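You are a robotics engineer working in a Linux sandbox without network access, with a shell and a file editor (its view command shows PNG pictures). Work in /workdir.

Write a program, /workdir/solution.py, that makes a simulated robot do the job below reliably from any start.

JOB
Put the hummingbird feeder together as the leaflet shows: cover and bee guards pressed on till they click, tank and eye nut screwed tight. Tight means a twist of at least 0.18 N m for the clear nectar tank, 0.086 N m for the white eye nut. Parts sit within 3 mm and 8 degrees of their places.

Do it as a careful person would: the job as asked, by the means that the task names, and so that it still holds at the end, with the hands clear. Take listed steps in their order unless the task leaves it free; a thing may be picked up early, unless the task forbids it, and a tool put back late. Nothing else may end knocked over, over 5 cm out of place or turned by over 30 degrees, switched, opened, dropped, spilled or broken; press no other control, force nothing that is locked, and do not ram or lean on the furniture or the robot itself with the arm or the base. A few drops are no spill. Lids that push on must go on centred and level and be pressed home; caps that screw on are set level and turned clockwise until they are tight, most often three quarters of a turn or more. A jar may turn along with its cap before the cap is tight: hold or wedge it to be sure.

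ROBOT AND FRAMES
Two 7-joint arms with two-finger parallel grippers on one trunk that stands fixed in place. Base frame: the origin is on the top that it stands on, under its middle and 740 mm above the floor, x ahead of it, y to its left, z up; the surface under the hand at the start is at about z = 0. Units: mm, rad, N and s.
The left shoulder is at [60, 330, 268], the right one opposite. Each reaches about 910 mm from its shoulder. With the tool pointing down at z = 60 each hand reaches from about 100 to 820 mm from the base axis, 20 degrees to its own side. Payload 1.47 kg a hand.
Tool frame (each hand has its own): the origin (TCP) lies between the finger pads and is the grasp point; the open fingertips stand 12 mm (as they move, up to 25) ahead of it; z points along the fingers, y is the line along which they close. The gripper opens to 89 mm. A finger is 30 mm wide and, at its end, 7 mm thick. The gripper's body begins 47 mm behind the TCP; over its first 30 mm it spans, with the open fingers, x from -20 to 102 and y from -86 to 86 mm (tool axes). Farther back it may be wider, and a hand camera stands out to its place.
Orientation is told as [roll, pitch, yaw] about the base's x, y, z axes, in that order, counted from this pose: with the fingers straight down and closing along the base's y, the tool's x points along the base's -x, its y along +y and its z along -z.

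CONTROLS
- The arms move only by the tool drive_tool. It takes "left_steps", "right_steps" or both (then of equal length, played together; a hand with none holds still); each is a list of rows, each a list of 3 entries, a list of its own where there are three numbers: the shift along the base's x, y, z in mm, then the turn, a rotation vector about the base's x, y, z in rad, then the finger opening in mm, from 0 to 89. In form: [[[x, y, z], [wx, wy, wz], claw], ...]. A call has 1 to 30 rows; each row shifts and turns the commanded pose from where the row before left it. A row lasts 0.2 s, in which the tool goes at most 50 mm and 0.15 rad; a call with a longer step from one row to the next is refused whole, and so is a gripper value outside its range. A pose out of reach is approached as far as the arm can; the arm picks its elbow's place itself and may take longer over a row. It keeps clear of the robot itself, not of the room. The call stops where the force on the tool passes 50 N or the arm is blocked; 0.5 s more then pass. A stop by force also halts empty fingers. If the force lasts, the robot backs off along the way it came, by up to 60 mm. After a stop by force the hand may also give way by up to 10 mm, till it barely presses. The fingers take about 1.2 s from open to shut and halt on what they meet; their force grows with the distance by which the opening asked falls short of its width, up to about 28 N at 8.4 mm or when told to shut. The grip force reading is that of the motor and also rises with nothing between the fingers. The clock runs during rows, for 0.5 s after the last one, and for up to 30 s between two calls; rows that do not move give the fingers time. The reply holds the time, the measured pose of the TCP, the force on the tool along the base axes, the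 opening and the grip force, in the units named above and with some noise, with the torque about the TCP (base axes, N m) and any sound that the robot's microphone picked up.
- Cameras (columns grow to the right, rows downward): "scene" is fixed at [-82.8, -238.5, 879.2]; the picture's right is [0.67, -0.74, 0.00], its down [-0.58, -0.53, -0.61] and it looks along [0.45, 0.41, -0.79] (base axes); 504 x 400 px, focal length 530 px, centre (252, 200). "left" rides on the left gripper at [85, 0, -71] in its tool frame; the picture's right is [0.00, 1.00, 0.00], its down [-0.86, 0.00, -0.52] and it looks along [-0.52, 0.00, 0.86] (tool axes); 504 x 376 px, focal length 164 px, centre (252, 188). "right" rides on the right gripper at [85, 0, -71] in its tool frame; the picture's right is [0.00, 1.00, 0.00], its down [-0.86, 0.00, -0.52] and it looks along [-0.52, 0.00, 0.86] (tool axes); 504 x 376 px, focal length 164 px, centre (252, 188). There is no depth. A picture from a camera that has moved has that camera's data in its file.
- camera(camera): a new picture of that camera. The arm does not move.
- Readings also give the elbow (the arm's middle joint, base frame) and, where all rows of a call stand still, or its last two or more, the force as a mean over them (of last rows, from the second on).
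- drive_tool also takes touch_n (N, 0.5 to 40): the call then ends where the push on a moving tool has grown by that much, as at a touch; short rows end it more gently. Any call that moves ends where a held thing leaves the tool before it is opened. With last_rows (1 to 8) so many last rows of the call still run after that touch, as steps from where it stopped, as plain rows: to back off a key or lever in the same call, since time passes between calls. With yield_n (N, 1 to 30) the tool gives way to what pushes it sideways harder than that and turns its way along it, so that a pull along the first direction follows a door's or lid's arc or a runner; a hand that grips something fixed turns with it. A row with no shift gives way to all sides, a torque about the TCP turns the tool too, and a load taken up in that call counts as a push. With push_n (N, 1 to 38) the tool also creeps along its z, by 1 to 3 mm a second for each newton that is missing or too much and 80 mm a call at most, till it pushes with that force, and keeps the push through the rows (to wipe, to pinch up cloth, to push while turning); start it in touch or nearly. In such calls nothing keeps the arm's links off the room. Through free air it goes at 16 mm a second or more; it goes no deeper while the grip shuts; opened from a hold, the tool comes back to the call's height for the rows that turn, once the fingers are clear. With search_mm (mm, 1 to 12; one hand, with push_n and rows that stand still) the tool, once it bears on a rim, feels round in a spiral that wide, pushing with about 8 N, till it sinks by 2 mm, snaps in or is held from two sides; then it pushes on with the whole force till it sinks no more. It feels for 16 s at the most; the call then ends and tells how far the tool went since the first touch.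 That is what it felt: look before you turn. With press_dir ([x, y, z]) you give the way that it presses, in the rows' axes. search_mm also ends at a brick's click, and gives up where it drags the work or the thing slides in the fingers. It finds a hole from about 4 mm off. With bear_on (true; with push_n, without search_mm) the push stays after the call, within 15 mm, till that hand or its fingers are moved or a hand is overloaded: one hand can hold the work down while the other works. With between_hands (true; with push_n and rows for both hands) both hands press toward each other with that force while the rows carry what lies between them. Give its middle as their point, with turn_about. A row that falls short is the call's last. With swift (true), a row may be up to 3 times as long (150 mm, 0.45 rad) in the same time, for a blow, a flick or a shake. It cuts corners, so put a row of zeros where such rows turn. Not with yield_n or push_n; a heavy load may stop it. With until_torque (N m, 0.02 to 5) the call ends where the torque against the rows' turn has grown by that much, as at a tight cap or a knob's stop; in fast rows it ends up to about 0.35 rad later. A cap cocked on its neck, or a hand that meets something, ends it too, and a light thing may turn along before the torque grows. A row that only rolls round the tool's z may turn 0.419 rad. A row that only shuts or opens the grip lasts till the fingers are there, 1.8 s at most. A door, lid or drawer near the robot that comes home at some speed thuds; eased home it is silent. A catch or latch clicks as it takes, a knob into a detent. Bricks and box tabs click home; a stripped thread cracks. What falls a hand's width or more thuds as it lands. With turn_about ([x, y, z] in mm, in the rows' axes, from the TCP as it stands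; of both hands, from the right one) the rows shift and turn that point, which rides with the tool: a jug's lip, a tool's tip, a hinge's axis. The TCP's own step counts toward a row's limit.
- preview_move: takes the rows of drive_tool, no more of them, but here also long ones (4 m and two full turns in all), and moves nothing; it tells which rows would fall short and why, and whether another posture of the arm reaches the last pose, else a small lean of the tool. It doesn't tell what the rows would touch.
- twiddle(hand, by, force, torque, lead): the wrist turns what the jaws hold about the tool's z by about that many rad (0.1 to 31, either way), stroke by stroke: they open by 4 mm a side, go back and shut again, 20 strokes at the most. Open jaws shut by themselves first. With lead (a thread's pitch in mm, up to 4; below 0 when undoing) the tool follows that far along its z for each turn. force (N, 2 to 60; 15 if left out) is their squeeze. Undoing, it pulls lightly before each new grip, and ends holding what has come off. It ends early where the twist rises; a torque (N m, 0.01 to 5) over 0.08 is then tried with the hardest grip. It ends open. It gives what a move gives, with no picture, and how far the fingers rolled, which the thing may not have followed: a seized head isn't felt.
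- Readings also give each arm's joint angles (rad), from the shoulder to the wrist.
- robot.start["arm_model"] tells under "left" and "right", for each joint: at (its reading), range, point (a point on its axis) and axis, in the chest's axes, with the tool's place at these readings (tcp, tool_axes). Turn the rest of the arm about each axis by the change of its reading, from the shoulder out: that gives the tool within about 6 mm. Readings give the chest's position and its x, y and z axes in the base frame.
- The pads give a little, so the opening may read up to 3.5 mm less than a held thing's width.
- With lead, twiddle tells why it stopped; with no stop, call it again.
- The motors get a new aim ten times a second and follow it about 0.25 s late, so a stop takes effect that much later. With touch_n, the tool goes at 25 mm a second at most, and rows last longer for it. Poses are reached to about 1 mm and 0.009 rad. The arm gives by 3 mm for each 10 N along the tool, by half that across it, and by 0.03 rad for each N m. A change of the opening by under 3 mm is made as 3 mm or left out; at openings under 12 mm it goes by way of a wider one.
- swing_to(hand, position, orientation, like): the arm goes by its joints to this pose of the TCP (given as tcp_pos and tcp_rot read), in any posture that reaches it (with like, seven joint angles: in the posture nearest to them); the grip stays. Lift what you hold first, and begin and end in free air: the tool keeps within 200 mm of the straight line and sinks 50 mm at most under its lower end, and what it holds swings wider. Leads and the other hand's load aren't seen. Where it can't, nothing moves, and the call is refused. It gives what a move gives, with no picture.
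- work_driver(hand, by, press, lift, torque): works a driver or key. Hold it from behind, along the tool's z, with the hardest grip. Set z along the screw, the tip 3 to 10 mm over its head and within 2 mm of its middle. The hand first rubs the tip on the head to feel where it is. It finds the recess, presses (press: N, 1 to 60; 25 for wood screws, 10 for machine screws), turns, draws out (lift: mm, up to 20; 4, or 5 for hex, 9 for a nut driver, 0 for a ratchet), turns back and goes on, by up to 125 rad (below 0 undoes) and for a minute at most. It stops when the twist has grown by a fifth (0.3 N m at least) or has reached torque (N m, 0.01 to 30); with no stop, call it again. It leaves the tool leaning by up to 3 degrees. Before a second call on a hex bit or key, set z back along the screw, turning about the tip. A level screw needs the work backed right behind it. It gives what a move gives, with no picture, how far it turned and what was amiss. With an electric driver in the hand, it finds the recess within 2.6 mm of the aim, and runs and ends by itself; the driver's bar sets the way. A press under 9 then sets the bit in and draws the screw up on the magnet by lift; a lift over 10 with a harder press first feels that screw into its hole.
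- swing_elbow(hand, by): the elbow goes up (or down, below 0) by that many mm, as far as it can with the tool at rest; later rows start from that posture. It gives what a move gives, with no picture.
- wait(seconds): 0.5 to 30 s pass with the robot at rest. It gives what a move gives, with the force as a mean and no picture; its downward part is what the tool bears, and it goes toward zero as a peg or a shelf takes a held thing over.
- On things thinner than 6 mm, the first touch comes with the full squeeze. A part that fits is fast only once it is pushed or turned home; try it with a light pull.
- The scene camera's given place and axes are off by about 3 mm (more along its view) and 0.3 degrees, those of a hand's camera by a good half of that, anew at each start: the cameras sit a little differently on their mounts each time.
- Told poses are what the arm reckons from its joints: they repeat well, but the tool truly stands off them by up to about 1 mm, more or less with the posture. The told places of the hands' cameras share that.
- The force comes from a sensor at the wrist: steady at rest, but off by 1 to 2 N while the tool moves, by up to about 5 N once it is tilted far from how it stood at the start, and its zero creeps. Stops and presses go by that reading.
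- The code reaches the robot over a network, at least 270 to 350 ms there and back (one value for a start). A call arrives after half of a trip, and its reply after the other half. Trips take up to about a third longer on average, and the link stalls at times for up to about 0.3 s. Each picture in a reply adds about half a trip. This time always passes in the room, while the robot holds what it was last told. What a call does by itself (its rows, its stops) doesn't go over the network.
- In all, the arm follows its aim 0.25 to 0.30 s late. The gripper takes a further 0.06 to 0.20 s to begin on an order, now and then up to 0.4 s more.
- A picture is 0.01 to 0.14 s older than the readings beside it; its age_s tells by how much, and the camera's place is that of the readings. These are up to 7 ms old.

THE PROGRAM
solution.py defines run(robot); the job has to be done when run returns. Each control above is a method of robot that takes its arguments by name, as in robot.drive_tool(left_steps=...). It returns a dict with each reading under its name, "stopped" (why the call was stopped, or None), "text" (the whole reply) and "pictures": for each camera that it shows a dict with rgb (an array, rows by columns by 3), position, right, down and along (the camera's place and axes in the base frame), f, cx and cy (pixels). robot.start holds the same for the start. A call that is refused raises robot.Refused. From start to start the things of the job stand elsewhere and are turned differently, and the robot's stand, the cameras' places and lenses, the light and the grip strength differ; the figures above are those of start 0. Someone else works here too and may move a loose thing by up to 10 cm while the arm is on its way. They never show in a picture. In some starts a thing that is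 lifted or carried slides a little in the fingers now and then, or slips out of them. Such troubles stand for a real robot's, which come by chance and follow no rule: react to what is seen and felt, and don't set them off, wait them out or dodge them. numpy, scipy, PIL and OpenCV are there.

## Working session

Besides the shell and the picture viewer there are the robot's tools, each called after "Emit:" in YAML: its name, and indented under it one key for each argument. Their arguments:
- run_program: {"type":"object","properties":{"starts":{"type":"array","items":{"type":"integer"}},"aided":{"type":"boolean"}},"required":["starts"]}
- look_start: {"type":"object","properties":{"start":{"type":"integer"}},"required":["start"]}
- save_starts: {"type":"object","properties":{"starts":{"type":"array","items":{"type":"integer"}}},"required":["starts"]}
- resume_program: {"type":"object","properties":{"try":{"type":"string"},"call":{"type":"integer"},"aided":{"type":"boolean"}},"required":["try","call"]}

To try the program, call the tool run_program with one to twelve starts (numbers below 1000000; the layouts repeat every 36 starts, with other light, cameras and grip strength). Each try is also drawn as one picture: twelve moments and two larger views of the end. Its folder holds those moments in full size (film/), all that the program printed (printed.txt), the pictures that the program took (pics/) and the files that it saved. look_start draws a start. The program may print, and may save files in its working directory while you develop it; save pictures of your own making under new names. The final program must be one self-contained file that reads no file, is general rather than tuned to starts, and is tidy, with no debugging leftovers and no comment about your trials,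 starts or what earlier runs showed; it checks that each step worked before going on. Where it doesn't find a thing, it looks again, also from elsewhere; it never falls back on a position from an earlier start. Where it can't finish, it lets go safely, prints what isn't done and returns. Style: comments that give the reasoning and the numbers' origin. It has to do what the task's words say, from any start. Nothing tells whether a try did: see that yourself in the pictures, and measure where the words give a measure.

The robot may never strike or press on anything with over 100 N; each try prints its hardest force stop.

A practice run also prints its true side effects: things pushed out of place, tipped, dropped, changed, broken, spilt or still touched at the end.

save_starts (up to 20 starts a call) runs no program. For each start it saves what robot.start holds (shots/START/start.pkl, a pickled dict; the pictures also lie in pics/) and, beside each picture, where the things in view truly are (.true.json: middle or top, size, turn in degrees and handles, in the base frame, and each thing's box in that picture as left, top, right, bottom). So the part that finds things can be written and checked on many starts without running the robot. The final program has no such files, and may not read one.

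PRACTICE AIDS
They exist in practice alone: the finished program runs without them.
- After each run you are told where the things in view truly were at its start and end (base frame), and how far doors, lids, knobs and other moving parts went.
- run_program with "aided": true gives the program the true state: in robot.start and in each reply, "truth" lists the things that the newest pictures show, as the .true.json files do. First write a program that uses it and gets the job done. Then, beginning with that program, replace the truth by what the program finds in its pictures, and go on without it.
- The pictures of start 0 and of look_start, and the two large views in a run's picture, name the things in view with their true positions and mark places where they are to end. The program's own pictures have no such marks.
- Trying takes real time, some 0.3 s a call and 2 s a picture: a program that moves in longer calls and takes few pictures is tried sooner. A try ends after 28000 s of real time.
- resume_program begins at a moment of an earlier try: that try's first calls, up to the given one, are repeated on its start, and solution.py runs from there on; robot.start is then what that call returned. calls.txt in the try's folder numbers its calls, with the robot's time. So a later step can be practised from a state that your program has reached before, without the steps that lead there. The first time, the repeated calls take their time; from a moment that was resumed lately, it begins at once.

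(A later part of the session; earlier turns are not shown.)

View /workdir/v/a.png

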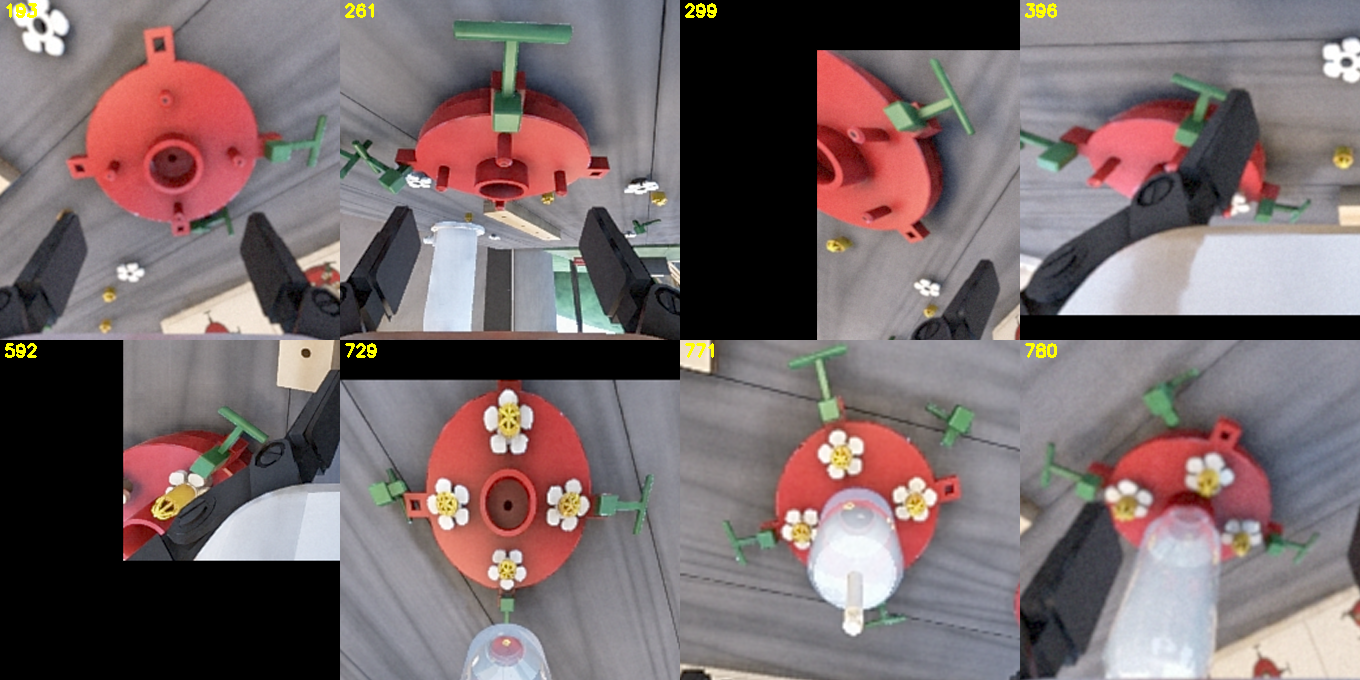

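```bash
cd /workdir; cat src/45_scene.py; cat dev/st.py dev/rec.py
```

```text
# ======================================================================================
# What lies where
# ======================================================================================

ON_TABLE = (5, 5, 1.0, 0.01, 0.01, 0.3)     # how far a lying thing may be off its guessed pose
ANY_WAY = (5, 5, 5, 0.3, 0.3, 0.3)          # the same for one that is propped up on another
BELIEVED, CLEAR = 0.3, 0.5                  # ratings: it is there; its pose is beyond doubt
CLOSE = 280.0                               # a camera this near tells how a small part lies
TABLE_MIDDLE = np.array([350.0, 0, 0])      # of what the two arms reach
PROBES = np.array([(1, 0, 0), (-1, 0, 0), (0, 1, 0), (0, -1, 0), (0, 0, 0.5)])
ALL_WAYS = [unit(d) for d in itertools.product((-1, 0, 1), repeat=3) if any(d)]


class Chart:
    """A square of the table seen from above; each place is taken mostly from the nearest picture."""

    def __init__(self, pictures, leaflet, centre, half, cell, z=10.0):
        self.pictures, self.cell = pictures, cell
        ticks = np.arange(-half, half, cell)
        x, y = np.meshgrid(centre[0] + ticks, centre[1] + ticks)
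        self.places = np.stack([x, y, np.full(x.shape, z)], -1)
        self.pixels = [p.project(self.places).astype(np.float32) for p in pictures]
        self.weights = [sample(p.open_view(leaflet), uv)
                        * (500 / np.linalg.norm(self.places - p.eye, axis=-1)) ** 4
                        for p, uv in zip(pictures, self.pixels)]

    def of(self, image):
        """The chart of image(picture). Where no picture is within about a metre it fades to 0."""
        return (sum(sample(image(p), uv) * w for p, uv, w in zip(self.pictures, self.pixels, self.weights))
                / np.maximum(sum(self.weights), 0.1))

    def patches(self, mask):
        """The connected patches of a mask, each as the places that it covers."""
        count, labels = cv2.connectedComponents(mask.astype(np.uint8))
        places, labels = self.places[labels > 0], labels[labels > 0]
        return [places[labels == k] for k in range(1, count)]


class Scene:
    """The things on the table, kept up to date from the pictures."""

    def __init__(self):
        self.things, self.leaflet = [], None
        self.log = []
        self.table = None
        self.hints = []             # (colour, place) of patches that no thing accounts for

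    def loose(self, kind):
        return [t for t in self.things if t.kind is kind and t.seat is None]

    def missing(self):
        have = [t.kind for t in self.things]
        have += [BASIN, COVER] * have.count(BOWL)
        return [kind for kind in KINDS if have.count(kind) < kind.count]

    def chart_table(self, pictures):
        """The leaflet stands square on the table. From the place before it, the table goes on in
        each direction till there is a row with hardly any grey in it."""
        X = pose(TABLE_MIDDLE) if self.leaflet is None else self.leaflet @ pose((-250, 0, 0))
        for _ in range(2):      # the second time the pictures know which grey is the table's
            chart = Chart(pictures, self.leaflet, X[:3, 3], 1200, 10.0)
            grey = chart.of(lambda p: p.share("table")) > 0.6
            xy = apply(inv(X), chart.places)[..., :2]
            # Parts and the arms' feet can cover two thirds of a short row, and half of a long one.
            low, high = np.array([-350.0, -250]), np.array([450.0, 250])
            for k, least in ((1, 0.15), (0, 0.33)):
                band = (xy[..., 1 - k] > low[1 - k]) & (xy[..., 1 - k] < high[1 - k])
                rows = np.round(xy[..., k][band] / 12).astype(int) + 150
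                share = np.bincount(rows, grey[band], 301) / (np.bincount(rows, None, 301) + 1)
                bare = np.nonzero(share < least)[0] - 150
                low[k], high[k] = 12 * (bare[bare < 0].max() + 1), 12 * (bare[bare >= 0].min() - 1)
            self.table = Table(X, low, high)
            for picture in pictures:
                picture.table = self.table
                picture.cache = {key: image for key, image in picture.cache.items() if key[0] == "open"}

    def on_table(self, place, margin):
        """Whether a place is that far from the table's edge and from the leaflet."""
        if self.table.inside(place) < margin:
            return False
        if self.leaflet is not None:
            x, y, _ = apply(inv(self.leaflet), place)
            if x > 15 - margin and abs(y) < 205 + margin:
                return False
        return True

    def views(self, points, pictures, others):
        """The nearest pictures in which most of the points are in plain sight."""
        out, middle = [], points.mean(0)
        for picture in sorted(pictures, key=lambda p: norm(p.eye - middle)):
            if len(out) == 3 or (len(out) == 2 and norm(picture.eye - middle) > 1.5 * norm(out[0].eye - middle)):
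                break
            seen = sample(picture.open_view(self.leaflet), picture.project(points)[None])[0] > 0.5
            for t in others:
                if (t.middle[2] > middle[2] + 15
                        and segment_distances(picture.eye, middle, t.middle[None])[0] < t.kind.radius):
                    seen &= picture.depth(t.kind.mesh, t.X, points - picture.eye) > 0.9
            if seen.mean() > 0.5:
                out.append(picture)
        return out

    def masks(self, kind, near, pictures, others):
        """Each picture with the pixels that show neither the robot nor another known thing."""
        out = []
        for picture in pictures:
            mask = picture.open_view(self.leaflet)
            for t in others:
                if norm(t.middle - near) < t.kind.radius + kind.radius + 60:
                    shown = 1 if t.kind.colour == kind.colour else picture.share(t.kind.colour)
                    mask = mask * (1 - picture.silhouette([t], 0) * shown)
            out.append((picture, mask))
        return out

    def overlap(self, thing, pictures, reach):
        """How well a known thing's outline lies on its colour, within reach of its place."""
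        others = [t for t in self.things if t is not thing]
        masks = self.masks(thing.kind, thing.middle, pictures, others)
        return match(thing.kind, [thing.X], thing.middle, reach, masks)[0][0]

    def rate(self, kind, X, pictures, others, spread=ON_TABLE):
        """Fits a pose and rates it, 0 to 1, by its overlap with its colour and the edges found."""
        X, found = fit(kind, X, pictures, spread, (3, 2, 1.5), others=others)
        thing = Thing(kind, X)
        masks = self.masks(kind, thing.middle, pictures, others)
        overlap = match(kind, [X], thing.middle, 0, masks)[0][0]
        thing.rating = found * overlap
        thing.range = min(norm(p.eye - thing.middle) for p in pictures)
        low = apply(X, kind.hull)[:, 2].min()
        if abs(low) < 4:        # heights are seen less exactly than that; it lies on the table
            thing.X = shifted(X, -low * EZ)
        if low > 2.5 and spread is ON_TABLE:        # it can hardly float, so it may lie otherwise
            thing.rating -= 0.05
        if kind.bore:       # its outline is much the same either way up, and it is seldom upturned
            errors = np.array([shading_error(kind, X, picture) for picture in pictures])
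            thing.rating -= 0.4 * np.maximum(errors - 0.2, 0).mean() + 0.1 * (X[2, 2] < -0.5)
        thing.marks = (round(overlap, 2), round(found, 2), len(pictures))
        return thing

    def best_of(self, kind, guesses, near, reach, pictures, others, spread=ON_TABLE):
        """Fits the best matching guess for each way of lying, and the next best others that
        differ from those; gives their ratings."""
        ranked = match(kind, guesses, near, reach, self.masks(kind, near, pictures, others))
        good = [X for score, X in ranked if score >= max(0.25, 0.8 * ranked[0][0])]
        tried = list({kind.lie_of(X)[0]: X for X in good[::-1]}.values())
        for X in good:
            if len(tried) < 4 and all(kind.turn_between(X, Y) > 0.4 for Y in tried):
                tried.append(X)
        return [self.rate(kind, X, pictures, others, spread) for X in tried]

    def identify(self, kind, near, reach, pictures, others):
        """The thing of that kind that explains the pictures best within reach of a point."""
        guesses = guesses_for(kind, near)
        near = apply(guesses[-1], kind.middle)
        views = self.views(near + 0.5 * kind.radius * PROBES, pictures, others)
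        if not views:
            return None
        found = self.best_of(kind, guesses, near, reach, views, others)
        if (kind.radius < 35 and len(views) > 1 and norm(views[0].eye - near) < CLOSE
                and all(t.rating < CLEAR for t in found)):
            found += self.propped_up(kind, near, reach, views, others)
        # From afar, where they can't be told apart, the usual way of lying is the likelier.
        return max(found, key=lambda t: t.rating + 0.1 * (t.range > CLOSE and kind.lie_of(t.X)[0] == 0),
                   default=None)

    def standing_tank(self, near, pictures):
        """A standing tank is so tall that its patch on the chart lies far from its foot, which is
        where charts at several heights agree. It stands on the table or 5 mm higher, in the block."""
        charts = [Chart(pictures, self.leaflet, near, 200, 4.0, z) for z in (40, 75, 110)]
        white = np.min([chart.of(lambda p: p.share("white")) for chart in charts], 0)
        x, y, _ = charts[0].places.reshape(-1, 3)[cv2.blur(white, (9, 9)).argmax()]
        X = pose((x, y, 3))
        near = apply(X, TANK.middle)
        views = self.views(near + 0.5 * TANK.radius * PROBES, pictures, self.things)
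        return self.best_of(TANK, [X], near, 20, views, self.things, (5, 5, 3, 0.02, 0.02, 0.01)) if views else []

    def stand_tank(self):
        """Its foot is hard to see, so the height of a standing tank is taken from what it is on."""
        for tank in self.loose(TANK):
            if tank.X[2, 2] > 0.99 and tank.X[2, 3] < 10:
                held = any(norm((t.middle - tank.middle)[:2]) < 20 for t in self.loose(BLOCK))
                tank.X = shifted(tank.X, (5 * held - tank.X[2, 3]) * EZ)

    def propped_up(self, kind, near, reach, views, others):
        """Tries all ways of lying, at the height where the views' patches of colour coincide."""
        best, masks = (0.0, near), self.masks(kind, near, views, others)
        images = [p.share(kind.colour) * mask for p, mask in masks]
        for z in np.arange(6, 60, 3.0):
            chart = Chart(views, self.leaflet, near, kind.radius + 15, 1.5, z)
            both = np.min([sample(image, uv) for image, uv in zip(images, chart.pixels)], 0)
            if both.sum() > best[0]:
                best = (both.sum(), np.tensordot(both, chart.places, 2) / both.sum())
        if best[0] < 20:
            return []
        guesses = [shifted(X, best[1] - apply(X, kind.middle))
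                   for X in guesses_for(kind, near, kind.lies + ALL_WAYS)]
        found = self.best_of(kind, guesses, best[1], min(reach, 10), views, others, ANY_WAY)
        for thing in found:
            thing.rating -= 0.05        # more freedom fits a little better in any case
        return found

    def confirm(self, thing, pictures, anew=False):
        """Measures a known thing again if the pictures are good enough; forgets it if it is gone."""
        kind, others = thing.kind, [t for t in self.things if t is not thing]
        views = self.views(thing.middle + 0.5 * kind.radius * PROBES, pictures, others)
        if not views:
            return
        distance = norm(views[0].eye - thing.middle)
        if not anew and (len(views) < 2 or distance > 0.8 * thing.range):
            if distance > 450 or self.overlap(thing, views, 3) > 0.25:
                return
        lying = kind.lie_of(thing.X)[1] < 0.1
        found = [self.rate(kind, thing.X, views, others, ON_TABLE if lying else ANY_WAY)]
        if anew or thing.range > CLOSE or found[0].rating < max(CLEAR, 0.85 * thing.rating):
            found.append(self.identify(kind, thing.middle, 10, views, others))
        best = max((t for t in found if t is not None), key=lambda t: t.rating)
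        if best.rating < BELIEVED:
            self.things.remove(thing)
        else:
            thing.X, thing.rating, thing.range = best.X, best.rating, best.range
            thing.marks = best.marks

    def seeds(self, colour, chart):
        """(Middle, radius) of the patches of a colour that no known thing accounts for."""
        known = [t for t in self.things if t.kind.colour == colour or "wood" == colour
                 or (t.kind.colour, colour) == ("wood", "white")]
        mask = chart.of(lambda p: p.share(colour) * (1 - p.silhouette(known, 2))) > 0.35
        mask = cv2.morphologyEx(mask.astype(np.uint8), cv2.MORPH_CLOSE, np.ones((3, 3), np.uint8))
        least = 0.3 * min(kind.radius for kind in KINDS if kind.colour == colour)
        seeds = [(patch.mean(0), chart.cell * math.sqrt(len(patch) / PI)) for patch in chart.patches(mask)]
        return [(near, size) for near, size in seeds if least < size < 130 and self.on_table(near, 12)]

    def search(self, colour, chart):
        """Adds the things that the patches of one colour show; gives how many."""
        found, before = [], len(self.things)
        for near, size in self.seeds(colour, chart):
            self.hints.append((colour, near))
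            found += [self.identify(kind, near, 6 + size, chart.pictures, self.things) for kind in KINDS
                      if kind.colour == colour and 0.2 * kind.radius < size < 2 * kind.radius + 3]
            if colour in ("white", "wood") and size > 12 and TANK in self.missing():
                found += self.standing_tank(near, chart.pictures)
        # Parts in the feeder are no loose ones, even where it has turned unseen.
        seated = [t for t in self.things if t.seat is not None]
        found = [t for t in found if t is not None and sum(s.kind is t.kind for s in seated) < t.kind.count
                 and all(norm((s.middle - t.middle)[:2]) > 15 for s in seated if s.kind is t.kind)]
        self.log += found

        def belief(thing):      # one too many of a kind needs better proof
            return thing.rating - 0.2 * (thing.kind not in self.missing())

        while found and belief(max(found, key=belief)) > BELIEVED:
            best = max(found, key=belief)
            self.things.append(best)
            found = [t for t in found if norm((t.middle - best.middle)[:2])
                     > 0.5 * (t.kind.radius + best.kind.radius)]
        return len(self.things) - before

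    def update(self, pictures, centre, half, target=None):
        """Checks the loose things round a place against the pictures and looks for new ones."""
        for thing in sorted(self.things, key=lambda t: t is not target):
            if (thing.seat is None and thing.kind is not BOWL
                    and norm((thing.middle - centre)[:2]) < half + thing.kind.radius):
                self.confirm(thing, pictures, thing is target)
        chart = Chart(pictures, self.leaflet, centre, half, 1.5 if half < 300 else 3.0)
        for _ in range(3):      # things that touch make one patch and come to light in turn
            self.hints = []
            if not sum([self.search(c, chart) for c in ("wood", "red", "white", "green", "yellow")]):
                break
        for kind in KINDS:      # where there are too many, the barely believed ones are false
            doubtful = sorted(self.loose(kind), key=lambda t: t.rating)
            for thing in doubtful[:max(0, sum(t.kind is kind for t in self.things) - kind.count)]:
                if thing.rating < BELIEVED + 0.1 and not thing.moved:
                    self.things.remove(thing)
        self.stand_tank()
exec(open('/workdir/dev/rec.py').read())
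import resource; resource.setrlimit(resource.RLIMIT_AS,(3<<30,3<<30))
class Up(pickle.Unpickler):
    def persistent_load(s,n): return next(k for k in KINDS+[BOWL] if k.name==n)
def state(w,path):
    d,sc,things,fi,mounts,asked,reply=Up(open(path,'rb')).load()
    w.scene.__dict__.update(sc); w.scene.things=[]; w.scene.table=Table(**sc['table'])
    for t in things: x=Thing(t['kind'],t['X']); x.__dict__.update(t); w.scene.things.append(x)
    w.feeder=None if fi is None else w.scene.things[fi]
    for h in HANDS: w.rig.mounts[h][:]=mounts[h]
def setup(run,k,calls):
    w,P=load(run,min(calls)-6,max(calls)); state(w,f'/workdir/runs/{run}/state_{k}.pkl'); pics=[P[c] for c in calls]
    for p in pics: p.table=w.scene.table; p.place()
    return w,pics
# load(run) -> rig, {call: Picture}
import os,glob,pickle,types,time,sys
os.environ['OMP_NUM_THREADS']='1'
for f in sorted(glob.glob('/workdir/src/*.py')): exec(compile(open(f).read(),f,'exec'))
np.set_printoptions(precision=2,suppress=True,linewidth=170)
def unpack(r):
    r=dict(r); r['pictures']={k:dict(v,rgb=cv2.imdecode(v['rgb'],1)) for k,v in r['pictures'].items()}; return r
def load(run,lo=0,hi=10**9):
    f=open(f'/workdir/runs/{run}/record.pkl','rb'); w=Watcher(types.SimpleNamespace(start=unpack(pickle.load(f)))); rig=w.rig; n=0; P={}
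    w.find_leaflet()
    while n<hi:
        try: c,r=pickle.load(f)
        except EOFError: break
        n+=1
        if isinstance(r,str): continue
        rig.reply.update({k:v for k,v in r.items() if k!='pictures'})
        if c=='camera' and n>=lo:
            (h,s),=unpack(r)['pictures'].items(); P[n]=rig.picture(h,s) if h!='scene' else Picture(s,rig.shapes())
    return w,P
def show(X): return f"{X[:3,3].round(1)} yaw {heading(X[:3,0])/DEG:.0f} tilt {angle_between(X[:3,2],EZ)/DEG:.0f}"
def overlay(pics,items,path='v/a.png',size=300,zoom=1.3):
    tiles=[]; h=size//2
    for p in pics:
        kind,X=items[0]; c=p.project(apply(X,kind.middle)); d=(apply(X,kind.middle)-p.eye)@p.axes[:,2]; s=h/(max(kind.radius,22)/d*p.f*zoom)
        M=np.array([[s,0,h-s*c[0]],[0,s,h-s*c[1]]]); im=cv2.warpAffine(p.rgb,M,(size,size),flags=cv2.INTER_CUBIC); im=(np.clip(im/255,0,1)**.7*255).astype(np.uint8)
        for kind,X in items:
            _,uv,_,o=model_edges(kind,X,p,[],kind.creases)
            for (u,v),oo in zip(uv*s+M[:,2],o):
                if 0<=u<size-1 and 0<=v<size-1: im[int(v+.5),int(u+.5)]=(0,255,255) if oo else (255,0,255)
        tiles.append(im)
    im=np.concatenate(tiles,1)[...,::-1]
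    if path: cv2.imwrite(path,im)
    return im
def brief(S): return ' '.join(f"{t.kind.name.split()[-1][:3]}{t.kind.lie_of(t.X)[0]}:{t.rating:.2f}" for t in S.things)
```

```bash
cd /workdir; cat src/40_vision.py
```

```text
# ======================================================================================
# Seeing. Things are found by their colour and outline and then measured by fitting their
# model's edges to the pictures.
# ======================================================================================

# For each colour, a mix of red, green and blue that is high on it and low on all else nearby.
CONTRAST = {"red": (1, -1, 0), "green": (-1, 1, 0), "yellow": (0, 1, -1), "white": (0, 0, 1),
            "wood": (1.5, 0, -0.5), "paper": (1, 0, -1)}
GRID = 4        # px: what hides the table is worked out on a grid this coarse
SQUARE = np.ones((2, 2), np.uint8)


def ramp(x, zero_at, one_at):
    return np.clip((x - zero_at) / (one_at - zero_at), 0, 1)


def sample(image, uv, mode=cv2.INTER_LINEAR):
    """The image at the pixel positions uv (rows, columns, 2); 0 outside it."""
    uv = np.clip(uv, -1e4, 1e4).astype(np.float32)
    return cv2.remap(image, uv[..., 0], uv[..., 1], mode)


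class Table:
    """The table's top: a rectangle with corners low and high in the level frame X."""

    def __init__(self, X, low, high):
        self.X, self.low, self.high = X, low, high

    def inside(self, points):
        """How far the points lie inside its edge."""
        xy = apply(inv(self.X), points)[..., :2]
        return np.minimum(xy - self.low, self.high - xy).min(-1)


class Picture:
    """A picture with the place of its camera. mount: the error of a hand camera's seat (shift
    and turn, tool axes), shared by all its pictures so that a calibration reaches them all."""

    def __init__(self, shot, robot_shapes, tool=None, opening=89.0, mount=None):
        self.rgb = np.asarray(shot["rgb"], np.float32)
        self.size = np.array(self.rgb.shape[1::-1])
        self.f, self.centre = shot["f"], np.array([shot["cx"], shot["cy"]]) - 0.5
        axes = np.array([shot["right"], shot["down"], shot["along"]], float).T
        self.told = pose(shot["position"], Rotation.from_matrix(axes).as_matrix())
        self.tool, self.mount, self.robot_shapes = tool, mount, robot_shapes
        self.own = []       # the hand in front of its own camera
        if tool is not None:
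            boxes = np.r_[finger_boxes(opening), HAND_BOXES[:3]]
            self.own = [(Mesh([box(*b) for b in boxes]), tool)]
        self.table, self.cache = None, {}
        self.place()

    def place(self):
        self.eye, self.axes = self.told[:3, 3], self.told[:3, :3]
        if self.tool is not None:
            R = self.tool[:3, :3]
            self.eye, self.axes = self.eye + R @ self.mount[:3], rot(R @ self.mount[3:]) @ self.axes

    def in_hand(self):
        """The same picture with the tool's frame for the base frame."""
        twin, back = copy.copy(self), inv(self.tool)
        twin.eye, twin.axes = apply(back, self.eye), back[:3, :3] @ self.axes
        twin.own = [(self.own[0][0], np.eye(4))]
        return twin

    def project(self, points):
        q = (points - self.eye) @ self.axes
        return q[..., :2] / np.maximum(q[..., 2:], 1e-3) * self.f + self.centre

    def rays(self, uv):
        flat = (np.asarray(uv, float) - self.centre) / self.f
        return np.concatenate([flat, np.ones_like(flat[..., :1])], -1) @ self.axes.T

    def on_plane(self, uv, z):
        rays = self.rays(uv)
        return self.eye + rays * (z - self.eye[2]) / np.minimum(rays[..., 2:], -1e-6)

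    def contains(self, uv, border=3):
        return ((uv > border) & (uv < self.size - 1 - border)).all(-1)

    def depth(self, mesh, X, rays):
        return mesh.depth(apply(inv(X), self.eye), rays @ X[:3, :3])

    def kept(self, key, make):
        if key not in self.cache:
            self.cache[key] = make()
        return self.cache[key]

    def contrast(self, colour):
        mix = CONTRAST.get(colour, (1 / 3, 1 / 3, 1 / 3))
        return self.kept(("contrast", colour), lambda: self.rgb @ np.array(mix, np.float32))

    def open_view(self, leaflet=None):
        """1 where the picture looks down past the robot (and the leaflet), else 0."""
        def make():
            u, v = np.meshgrid(*(np.arange(GRID / 2, n, GRID) for n in self.size))
            rays = self.rays(np.stack([u, v], -1)).reshape(-1, 3)
            rays /= np.linalg.norm(rays, axis=1)[:, None]
            hidden = rays[:, 2] > -0.2
            for mesh, X in self.own + ([] if leaflet is None else [(LEAFLET.mesh, leaflet)]):
                hidden |= np.isfinite(self.depth(mesh, X, rays))
            for *centre, radius in self.robot_shapes:
                ball = centre - self.eye
                if norm(ball) > radius + 15:
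                    along, touch = rays @ ball, math.sqrt(ball @ ball - radius ** 2)
                    meets = along - np.sqrt(np.maximum(along ** 2 - touch ** 2, 0))
                    hidden |= (along > touch) & (self.eye[2] + meets * rays[:, 2] > 0)
            hidden = cv2.dilate(hidden.reshape(u.shape).astype(np.uint8), np.ones((3, 3), np.uint8))
            return 1 - cv2.resize(hidden, tuple(map(int, self.size)),
                                  interpolation=cv2.INTER_NEAREST).astype(np.float32)
        return self.kept(("open", None if leaflet is None else leaflet.tobytes()), make)

    def tones(self):
        """log(red / green), log(green / blue) and log(blue), each less that of the grey table,
        which takes out the camera's exposure and colour cast. The last is scaled up where the
        picture is so bright that white can't rise as far over the table as it usually does."""
        def make():
            rgb = cv2.GaussianBlur(self.rgb, (0, 0), 0.6) + 6
            some = rgb[::3, ::3]
            grey = ((some.min(2) > 0.75 * some.max(2)) & (some.max(2) < 215)
                    & (self.open_view()[::3, ::3] > 0))
            if self.table is not None:      # other tables stand near by, and some are greyish too
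                uv = np.stack(np.meshgrid(*(np.arange(0, n, 3) for n in self.size)), -1)
                ours = grey & (self.table.inside(self.on_plane(uv, 0)) > 0)
                grey = ours if ours.sum() > 200 else grey
            table = np.median(some[grey], 0) if grey.sum() > 200 else np.full(3, 100, np.float32)
            r, g, b = cv2.split(np.log(rgb / table))
            return r - g, g - b, b * max(1.0, 0.55 / math.log(261 / table[2]))
        return self.kept("tones", make)

    def share(self, colour):
        """How far each pixel has that colour, 0 to 1. The bounds lie between the tones measured
        on the things: white (0, 0.05, 0.8), wood (0.1, 0.26, 0.4), yellow (0.2, 1.0, -0.8), green
        (-0.55, 0.45, -0.6), red (over 1, about 0) and the table (0, 0, -0.3 to 0.2)."""
        def make():
            a, b, light = self.tones()
            if colour == "red":
                return ramp(a, 0.5, 0.85) * ramp(b, 0.65, 0.45)
            if colour == "green":
                return ramp(a, -0.12, -0.26) * ramp(b, 0.0, 0.12)
            if colour == "yellow":
                return ramp(b, 0.4, 0.65) * ramp(a, 0.6, 0.45) * ramp(a, -0.12, 0.0)
            if colour == "white":
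                return ramp(light, 0.22, 0.45) * ramp(np.abs(a), 0.25, 0.15) * ramp(a + b, 0.25, 0.16)
            if colour == "wood":        # in a bright picture its top is burnt out to white
                return np.maximum(ramp(self.rgb[..., 1], 235, 250), ramp(a + b, 0.14, 0.24)
                                  * ramp(a, 0.6, 0.45) * ramp(a, -0.1, -0.04) * ramp(b, 0.7, 0.5))
            if colour == "paper":
                return (ramp(a + b, 0.1, 0.18) * ramp(a, 0.5, 0.35) * ramp(a, 0.0, 0.04)
                        * ramp(b, 0.45, 0.35))
            return ramp(np.abs(a), 0.16, 0.1) * ramp(np.abs(b), 0.18, 0.12) * ramp(light, 0.5, 0.35)
        return self.kept(("share", colour), make)

    def silhouette(self, things, grow):
        """1 where the things' outlines, grown by so many px, cover the picture."""
        mask = np.zeros(self.rgb.shape[:2], np.uint8)
        for thing in things:
            for solid in thing.kind.solids:
                points = apply(thing.X, solid.reshape(-1, 3))
                if ((points - self.eye) @ self.axes[:, 2]).min() > 5:
                    uv = np.clip(self.project(points), -3000, 3000).round().astype(np.int32)
                    cv2.fillConvexPoly(mask, cv2.convexHull(uv), 1)
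        return cv2.dilate(mask, np.ones((2 * grow + 1,) * 2, np.uint8)).astype(np.float32)


def model_edges(kind, X, picture, hiders, creases):
    """Points on the edges that the picture should show: places, pixels, outward normals in the
    picture, and which of them lie on the thing's outline."""
    mesh = kind.mesh
    front = (mesh.normals * (mesh.quads[:, 0] - apply(inv(X), picture.eye))).sum(1) < 0
    first, second = front[mesh.sides].T
    chosen = np.nonzero((first != second) | (first & second & mesh.sharp & creases))[0]
    ends = apply(X, mesh.ends[chosen])
    uv = picture.project(ends)
    seen = picture.contains(uv, -200).all(1)
    chosen, ends, along = chosen[seen], ends[seen], (uv[:, 1] - uv[:, 0])[seen]
    if not len(chosen):
        return np.zeros((0, 3)), np.zeros((0, 2)), np.zeros((0, 2)), np.zeros(0, bool)
    length = np.linalg.norm(along, axis=1) + 1e-9
    run = np.cumsum(length)
    at = np.arange(0.5, run[-1], max(1.5, run[-1] / 600))
    k = np.searchsorted(run, at)
    t = ((run[k] - at) / length[k])[:, None]
    points = ends[k, 0] * t + ends[k, 1] * (1 - t)
    normals = along[k, ::-1] * (-1, 1) / (length[k] * np.where(first[chosen[k]], 1, -1))[:, None]
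    uv, rays = picture.project(points), points - picture.eye
    keep = picture.contains(uv)
    limit = 1 - 0.4 / np.linalg.norm(rays, axis=1)
    for other_mesh, Y in [(mesh, X)] + picture.own + hiders:
        keep[keep] = picture.depth(other_mesh, Y, rays[keep]) > limit[keep]
    points, uv, normals = points[keep], uv[keep], normals[keep]
    outline = np.isinf(picture.depth(mesh, X, picture.rays(uv + 1.2 * normals)))
    keep = outline | creases
    return points[keep], uv[keep], normals[keep], outline[keep]


def picture_edges(picture, colour, uv, normals, outline, reach):
    """How far along each normal the nearest strong edge lies (px), and how much it counts.

    On the outline the thing's colour must fall off outward; inside, any step in brightness does."""
    steps = np.arange(-reach - 0.75, reach + 0.8, 0.25)
    line = uv[:, None] + normals[:, None] * steps[None, :, None]
    tint, light = (sample(picture.contrast(c), line, cv2.INTER_CUBIC) for c in (colour, None))
    fall = np.where(outline[:, None], tint[:, :-6] - tint[:, 6:],
                    np.abs(light[:, :-6] - light[:, 6:]))
    steps = steps[3:-3]
    peak = np.zeros(fall.shape, bool)
    peak[:, 1:-1] = (fall[:, 1:-1] >= fall[:, :-2]) & (fall[:, 1:-1] > fall[:, 2:])
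    nearness = np.exp(-0.5 * (steps / np.where(outline, reach, 1.2)[:, None]) ** 2)
    j = np.clip(np.argmax(fall * peak * nearness, 1), 1, len(steps) - 2)
    row = np.arange(len(j))
    y0, y1, y2 = fall[row, j - 1], fall[row, j] * peak[row, j], fall[row, j + 1]
    offset = steps[j] + 0.25 * np.clip(0.5 * (y0 - y2) / np.minimum(y0 - 2 * y1 + y2, -1e-6), -1, 1)
    usual = max(float(np.median(y1[outline])) if outline.any() else 0.0, 10.0)
    return offset, np.where(outline, ramp(y1, max(3.0, 0.15 * usual), usual), ramp(y1, 8, 30))


MOUNT_SPREAD = np.array([2, 2, 2, 0.004, 0.004, 0.004])     # of a hand camera's seat, as told


def fit(kind, X, pictures, spread=(20, 20, 20, 0.5, 0.5, 0.5), reaches=(5, 3, 2, 1.5), axes=None,
        others=(), mount=None):
    """Moves pose X till the model's edges lie on the pictures' edges (Gauss-Newton).

    spread: how far the middle and the turn may be expected to differ from X, along the given
    axes (else the base's). reaches: px searched in each round. With a mount, the camera's seat
    is fitted too. Gives the pose and the share of the outline that was found where expected."""
    start, bias, found = X, 0.0, 0.0
    frame = np.kron(np.eye(2), np.eye(3) if axes is None else axes)
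    prior = frame @ np.diag(1 / np.square(np.asarray(spread, float))) @ frame.T
    middle = apply(X, kind.middle)
    hiders = [(t.kind.mesh, t.X) for t in others
              if norm(t.middle - middle) < t.kind.radius + kind.radius + 40]
    for reach in reaches:
        terms = []
        for picture in pictures:
            points, uv, normals, outline = model_edges(kind, X, picture, hiders,
                                                       kind.creases and reach <= 2)
            if outline.sum() >= 8:
                offset, weight = picture_edges(picture, kind.colour, uv, normals, outline, reach)
                terms.append((picture, apply(inv(X), points), uv + normals * offset[:, None],
                              normals, outline, weight))
        if not terms:
            return X, 0.0
        for _ in range(3):
            # The unknowns: the pose (6), how much blur swells the outline (1), the mount (6).
            middle = apply(X, kind.middle)
            H, g = np.zeros((13, 13)), np.zeros(13)
            H[:6, :6], H[6, 6], H[7:, 7:] = prior, 1 / 0.15 ** 2, np.diag(MOUNT_SPREAD ** -2.0)
            g[:6] = prior @ np.r_[middle - apply(start, kind.middle),
                                  rotvec(X[:3, :3] @ start[:3, :3].T)]
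            g[6] = H[6, 6] * bias
            if mount is not None:
                g[7:] = H[7:, 7:] @ mount
            hits = []
            for picture, local, edge, normals, outline, weight in terms:
                points = apply(X, local)
                q = (points - picture.eye) @ picture.axes
                miss = ((picture.project(points) - edge) * normals).sum(1) + bias * outline
                slope = (np.c_[normals, -(normals * q[:, :2]).sum(1) / q[:, 2]]
                         * picture.f / q[:, 2:]) @ picture.axes.T
                J = np.c_[slope, np.cross(points - middle, slope), outline, np.zeros((len(q), 6))]
                if mount is not None:
                    R = picture.tool[:3, :3]
                    J[:, 7:] = -np.c_[slope @ R, np.cross(points - picture.eye, slope) @ R]
                # Neighbouring points err alike: a picture counts as 40 points good to 0.3 px.
                w = weight / (1 + (miss / (0.35 * reach)) ** 2) * min(1, 40 / len(q)) / 0.3 ** 2
                H += J.T @ (J * w[:, None])
                g += J.T @ (miss * w)
                hits.append(((np.abs(miss) < 1.0) & (weight > 0))[outline])
            step = -np.linalg.solve(H, g)
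            X, bias = shifted(turned(X, step[3:6], middle), step[:3]), bias + step[6]
            if mount is not None:
                mount += step[7:]
                for picture in pictures:
                    picture.place()
            found = float(np.concatenate(hits).mean())
    return X, found


def match(kind, guesses, near, reach, views):
    """Slides each guessed pose up to reach mm over the table and scores its outline against the
    pixels of its colour (overlap over union, nearby). views: (picture, mask of usable pixels).
    Gives (score, pose) at each guess's best place, the best first."""
    cell, z = kind.cell, near[2]
    slide = int(round(reach / cell))
    clouds = np.array([apply(X, kind.fine) for X in guesses])
    ring = np.ones((2 * round(max(4, 0.2 * min(kind.radius, 70)) / cell) + 1,) * 2, np.uint8)
    patch = cv2.getStructuringElement(cv2.MORPH_ELLIPSE, (2 * round(kind.glare / 2 / cell) + 1,) * 2)
    totals = np.zeros((len(guesses), 3, 2 * slide + 1, 2 * slide + 1), np.float32)
    for picture, usable in views:
        # Both the picture and the guesses are cast from the camera onto the plane at height z.
        eye = picture.eye
        scale = (eye[2] - z) / np.maximum(eye[2] - clouds[..., 2:], 0.4 * (eye[2] - z))
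        cells = np.round((eye[:2] + (clouds[..., :2] - eye[:2]) * scale - near[:2]) / cell).astype(int)
        half = int(np.abs(cells).max()) + len(ring) // 2 + 1
        ticks = np.arange(-half - slide, half + slide + 1) * cell
        x, y = np.meshgrid(near[0] + ticks, near[1] + ticks)
        uv = picture.project(np.stack([x, y, np.full(x.shape, z)], -1))
        known = sample(usable, uv)
        colour = cv2.morphologyEx(sample(picture.share(kind.colour), uv) * known,
                                  cv2.MORPH_CLOSE, patch) * known
        for total, spots in zip(totals, cells + half):
            shape = np.zeros((2 * half + 1,) * 2, np.float32)
            shape[spots[:, 1], spots[:, 0]] = 1
            shape = cv2.erode(cv2.dilate(shape, SQUARE, anchor=(0, 0)), SQUARE, anchor=(1, 1))
            total += np.array([cv2.matchTemplate(image, template, cv2.TM_CCORR) for image, template in
                               ((colour, shape), (known, shape),
                                (colour, cv2.dilate(shape, ring) - shape))]) / shape.sum()
    both, seen, beside = totals.transpose(1, 0, 2, 3)
    # Of an outline that is mostly hidden, the hidden part counts against it.
    scores = both / (np.maximum(seen, 0.6 * len(views)) + beside)
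    out = []
    for X, score in zip(guesses, scores):
        j, i = np.unravel_index(score.argmax(), score.shape)
        out.append((float(score[j, i]), shifted(X, np.array([i - slide, j - slide, 0]) * cell)))
    return sorted(out, key=lambda pair: -pair[0])


def shading_error(kind, X, picture):
    """How far the brightness of its middle is from what pose X foretells. Against its rim, the
    middle has about 0.85, but only 0.13 where the camera looks into the bore."""
    core, rim = (kind.middle + size * (kind.fine - kind.middle) for size in (0.35, 0.8))
    eye = apply(inv(X), picture.eye)
    underside = eye + (core - eye) * eye[2] / (eye[2] - core[:, 2:])
    in_bore = (eye[2] < 0) & (np.linalg.norm(underside[:, :2], axis=1) < kind.bore)
    core, rim = (sample(picture.contrast(None), picture.project(apply(X, points))[None])
                 for points in (core, rim))
    return abs(core.mean() / max(np.percentile(rim, 80), 1) - 0.85 + 0.72 * in_bore.mean())


def guesses_for(kind, near, lies=None):
    """Its poses at that place, for each way of lying and in yaw steps that move its ends little."""
    out = []
    for d in kind.lies if lies is None else lies:
        fold = kind.fold if abs(d[2]) > 0.999 else 1
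        count = math.ceil((24 if kind.radius < 40 else 60) / fold) if fold else 1
        out += [kind.lying(d, 2 * PI * k / (count * max(fold, 1)), near) for k in range(count)]
    return out


def find_leaflet(pictures):
    """The pose at which the most paper is seen on the leaflet's face, with none beside it and the
    table before it; None where there is no such pose."""
    y, s = (a.ravel() for a in np.meshgrid(np.linspace(-195, 195, 9), np.linspace(12, 286, 7)))
    face = apply(LEAFLET_FACE, np.c_[0 * y, y, s])
    s = np.linspace(20, 280, 5)
    round_it = apply(LEAFLET_FACE, np.r_[np.c_[0 * s, 0 * s - 235, s], np.c_[0 * s, 0 * s + 235, s],
                                         np.c_[0 * s, s * 1.4 - 210, 0 * s + 325]])
    before = np.c_[np.full(9, -25.0), np.linspace(-195, 195, 9), np.zeros(9)]
    maps = []
    for p in pictures:
        paper, seen = np.maximum(p.share("paper"), 0.4 * p.share("red")), p.open_view()
        maps.append([cv2.blur(m * seen, (5, 5)) for m in
                     (paper - 0.4, -paper, 1.5 * (p.share("table") - 0.6))])

    def scores(places, yaw):
        total = 0
        for picture, three in zip(pictures, maps):
            for points, image in zip((face, round_it, before), three):
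                world = places[:, None] + points @ rot(EZ * yaw).T
                total = total + sample(image, picture.project(world)).sum(1)
        return total

    def best(centre, span, step, yaws):
        x, y = (a.ravel() for a in np.meshgrid(*[np.arange(-span, span + 1, step)] * 2))
        places = centre + np.c_[x, y, 0 * x]
        table = np.array([scores(places, yaw) for yaw in yaws])
        i, j = np.unravel_index(table.argmax(), table.shape)
        return table[i, j], places[j], yaws[i]

    _, place, yaw = best(np.array([400.0, 0, 0]), 700, 35, np.arange(-PI, PI, 12 * DEG))
    _, place, yaw = best(place, 60, 10, yaw + np.arange(-15, 16, 3) * DEG)
    score, place, yaw = best(place, 12, 3, yaw + np.arange(-3, 4) * DEG)
    if score < 8:
        return None
    return fit(LEAFLET, pose(place, rot(EZ * yaw)), pictures, (8, 8, 0.1, 1e-3, 1e-3, 0.04),
               (8, 5, 3))[0]
```

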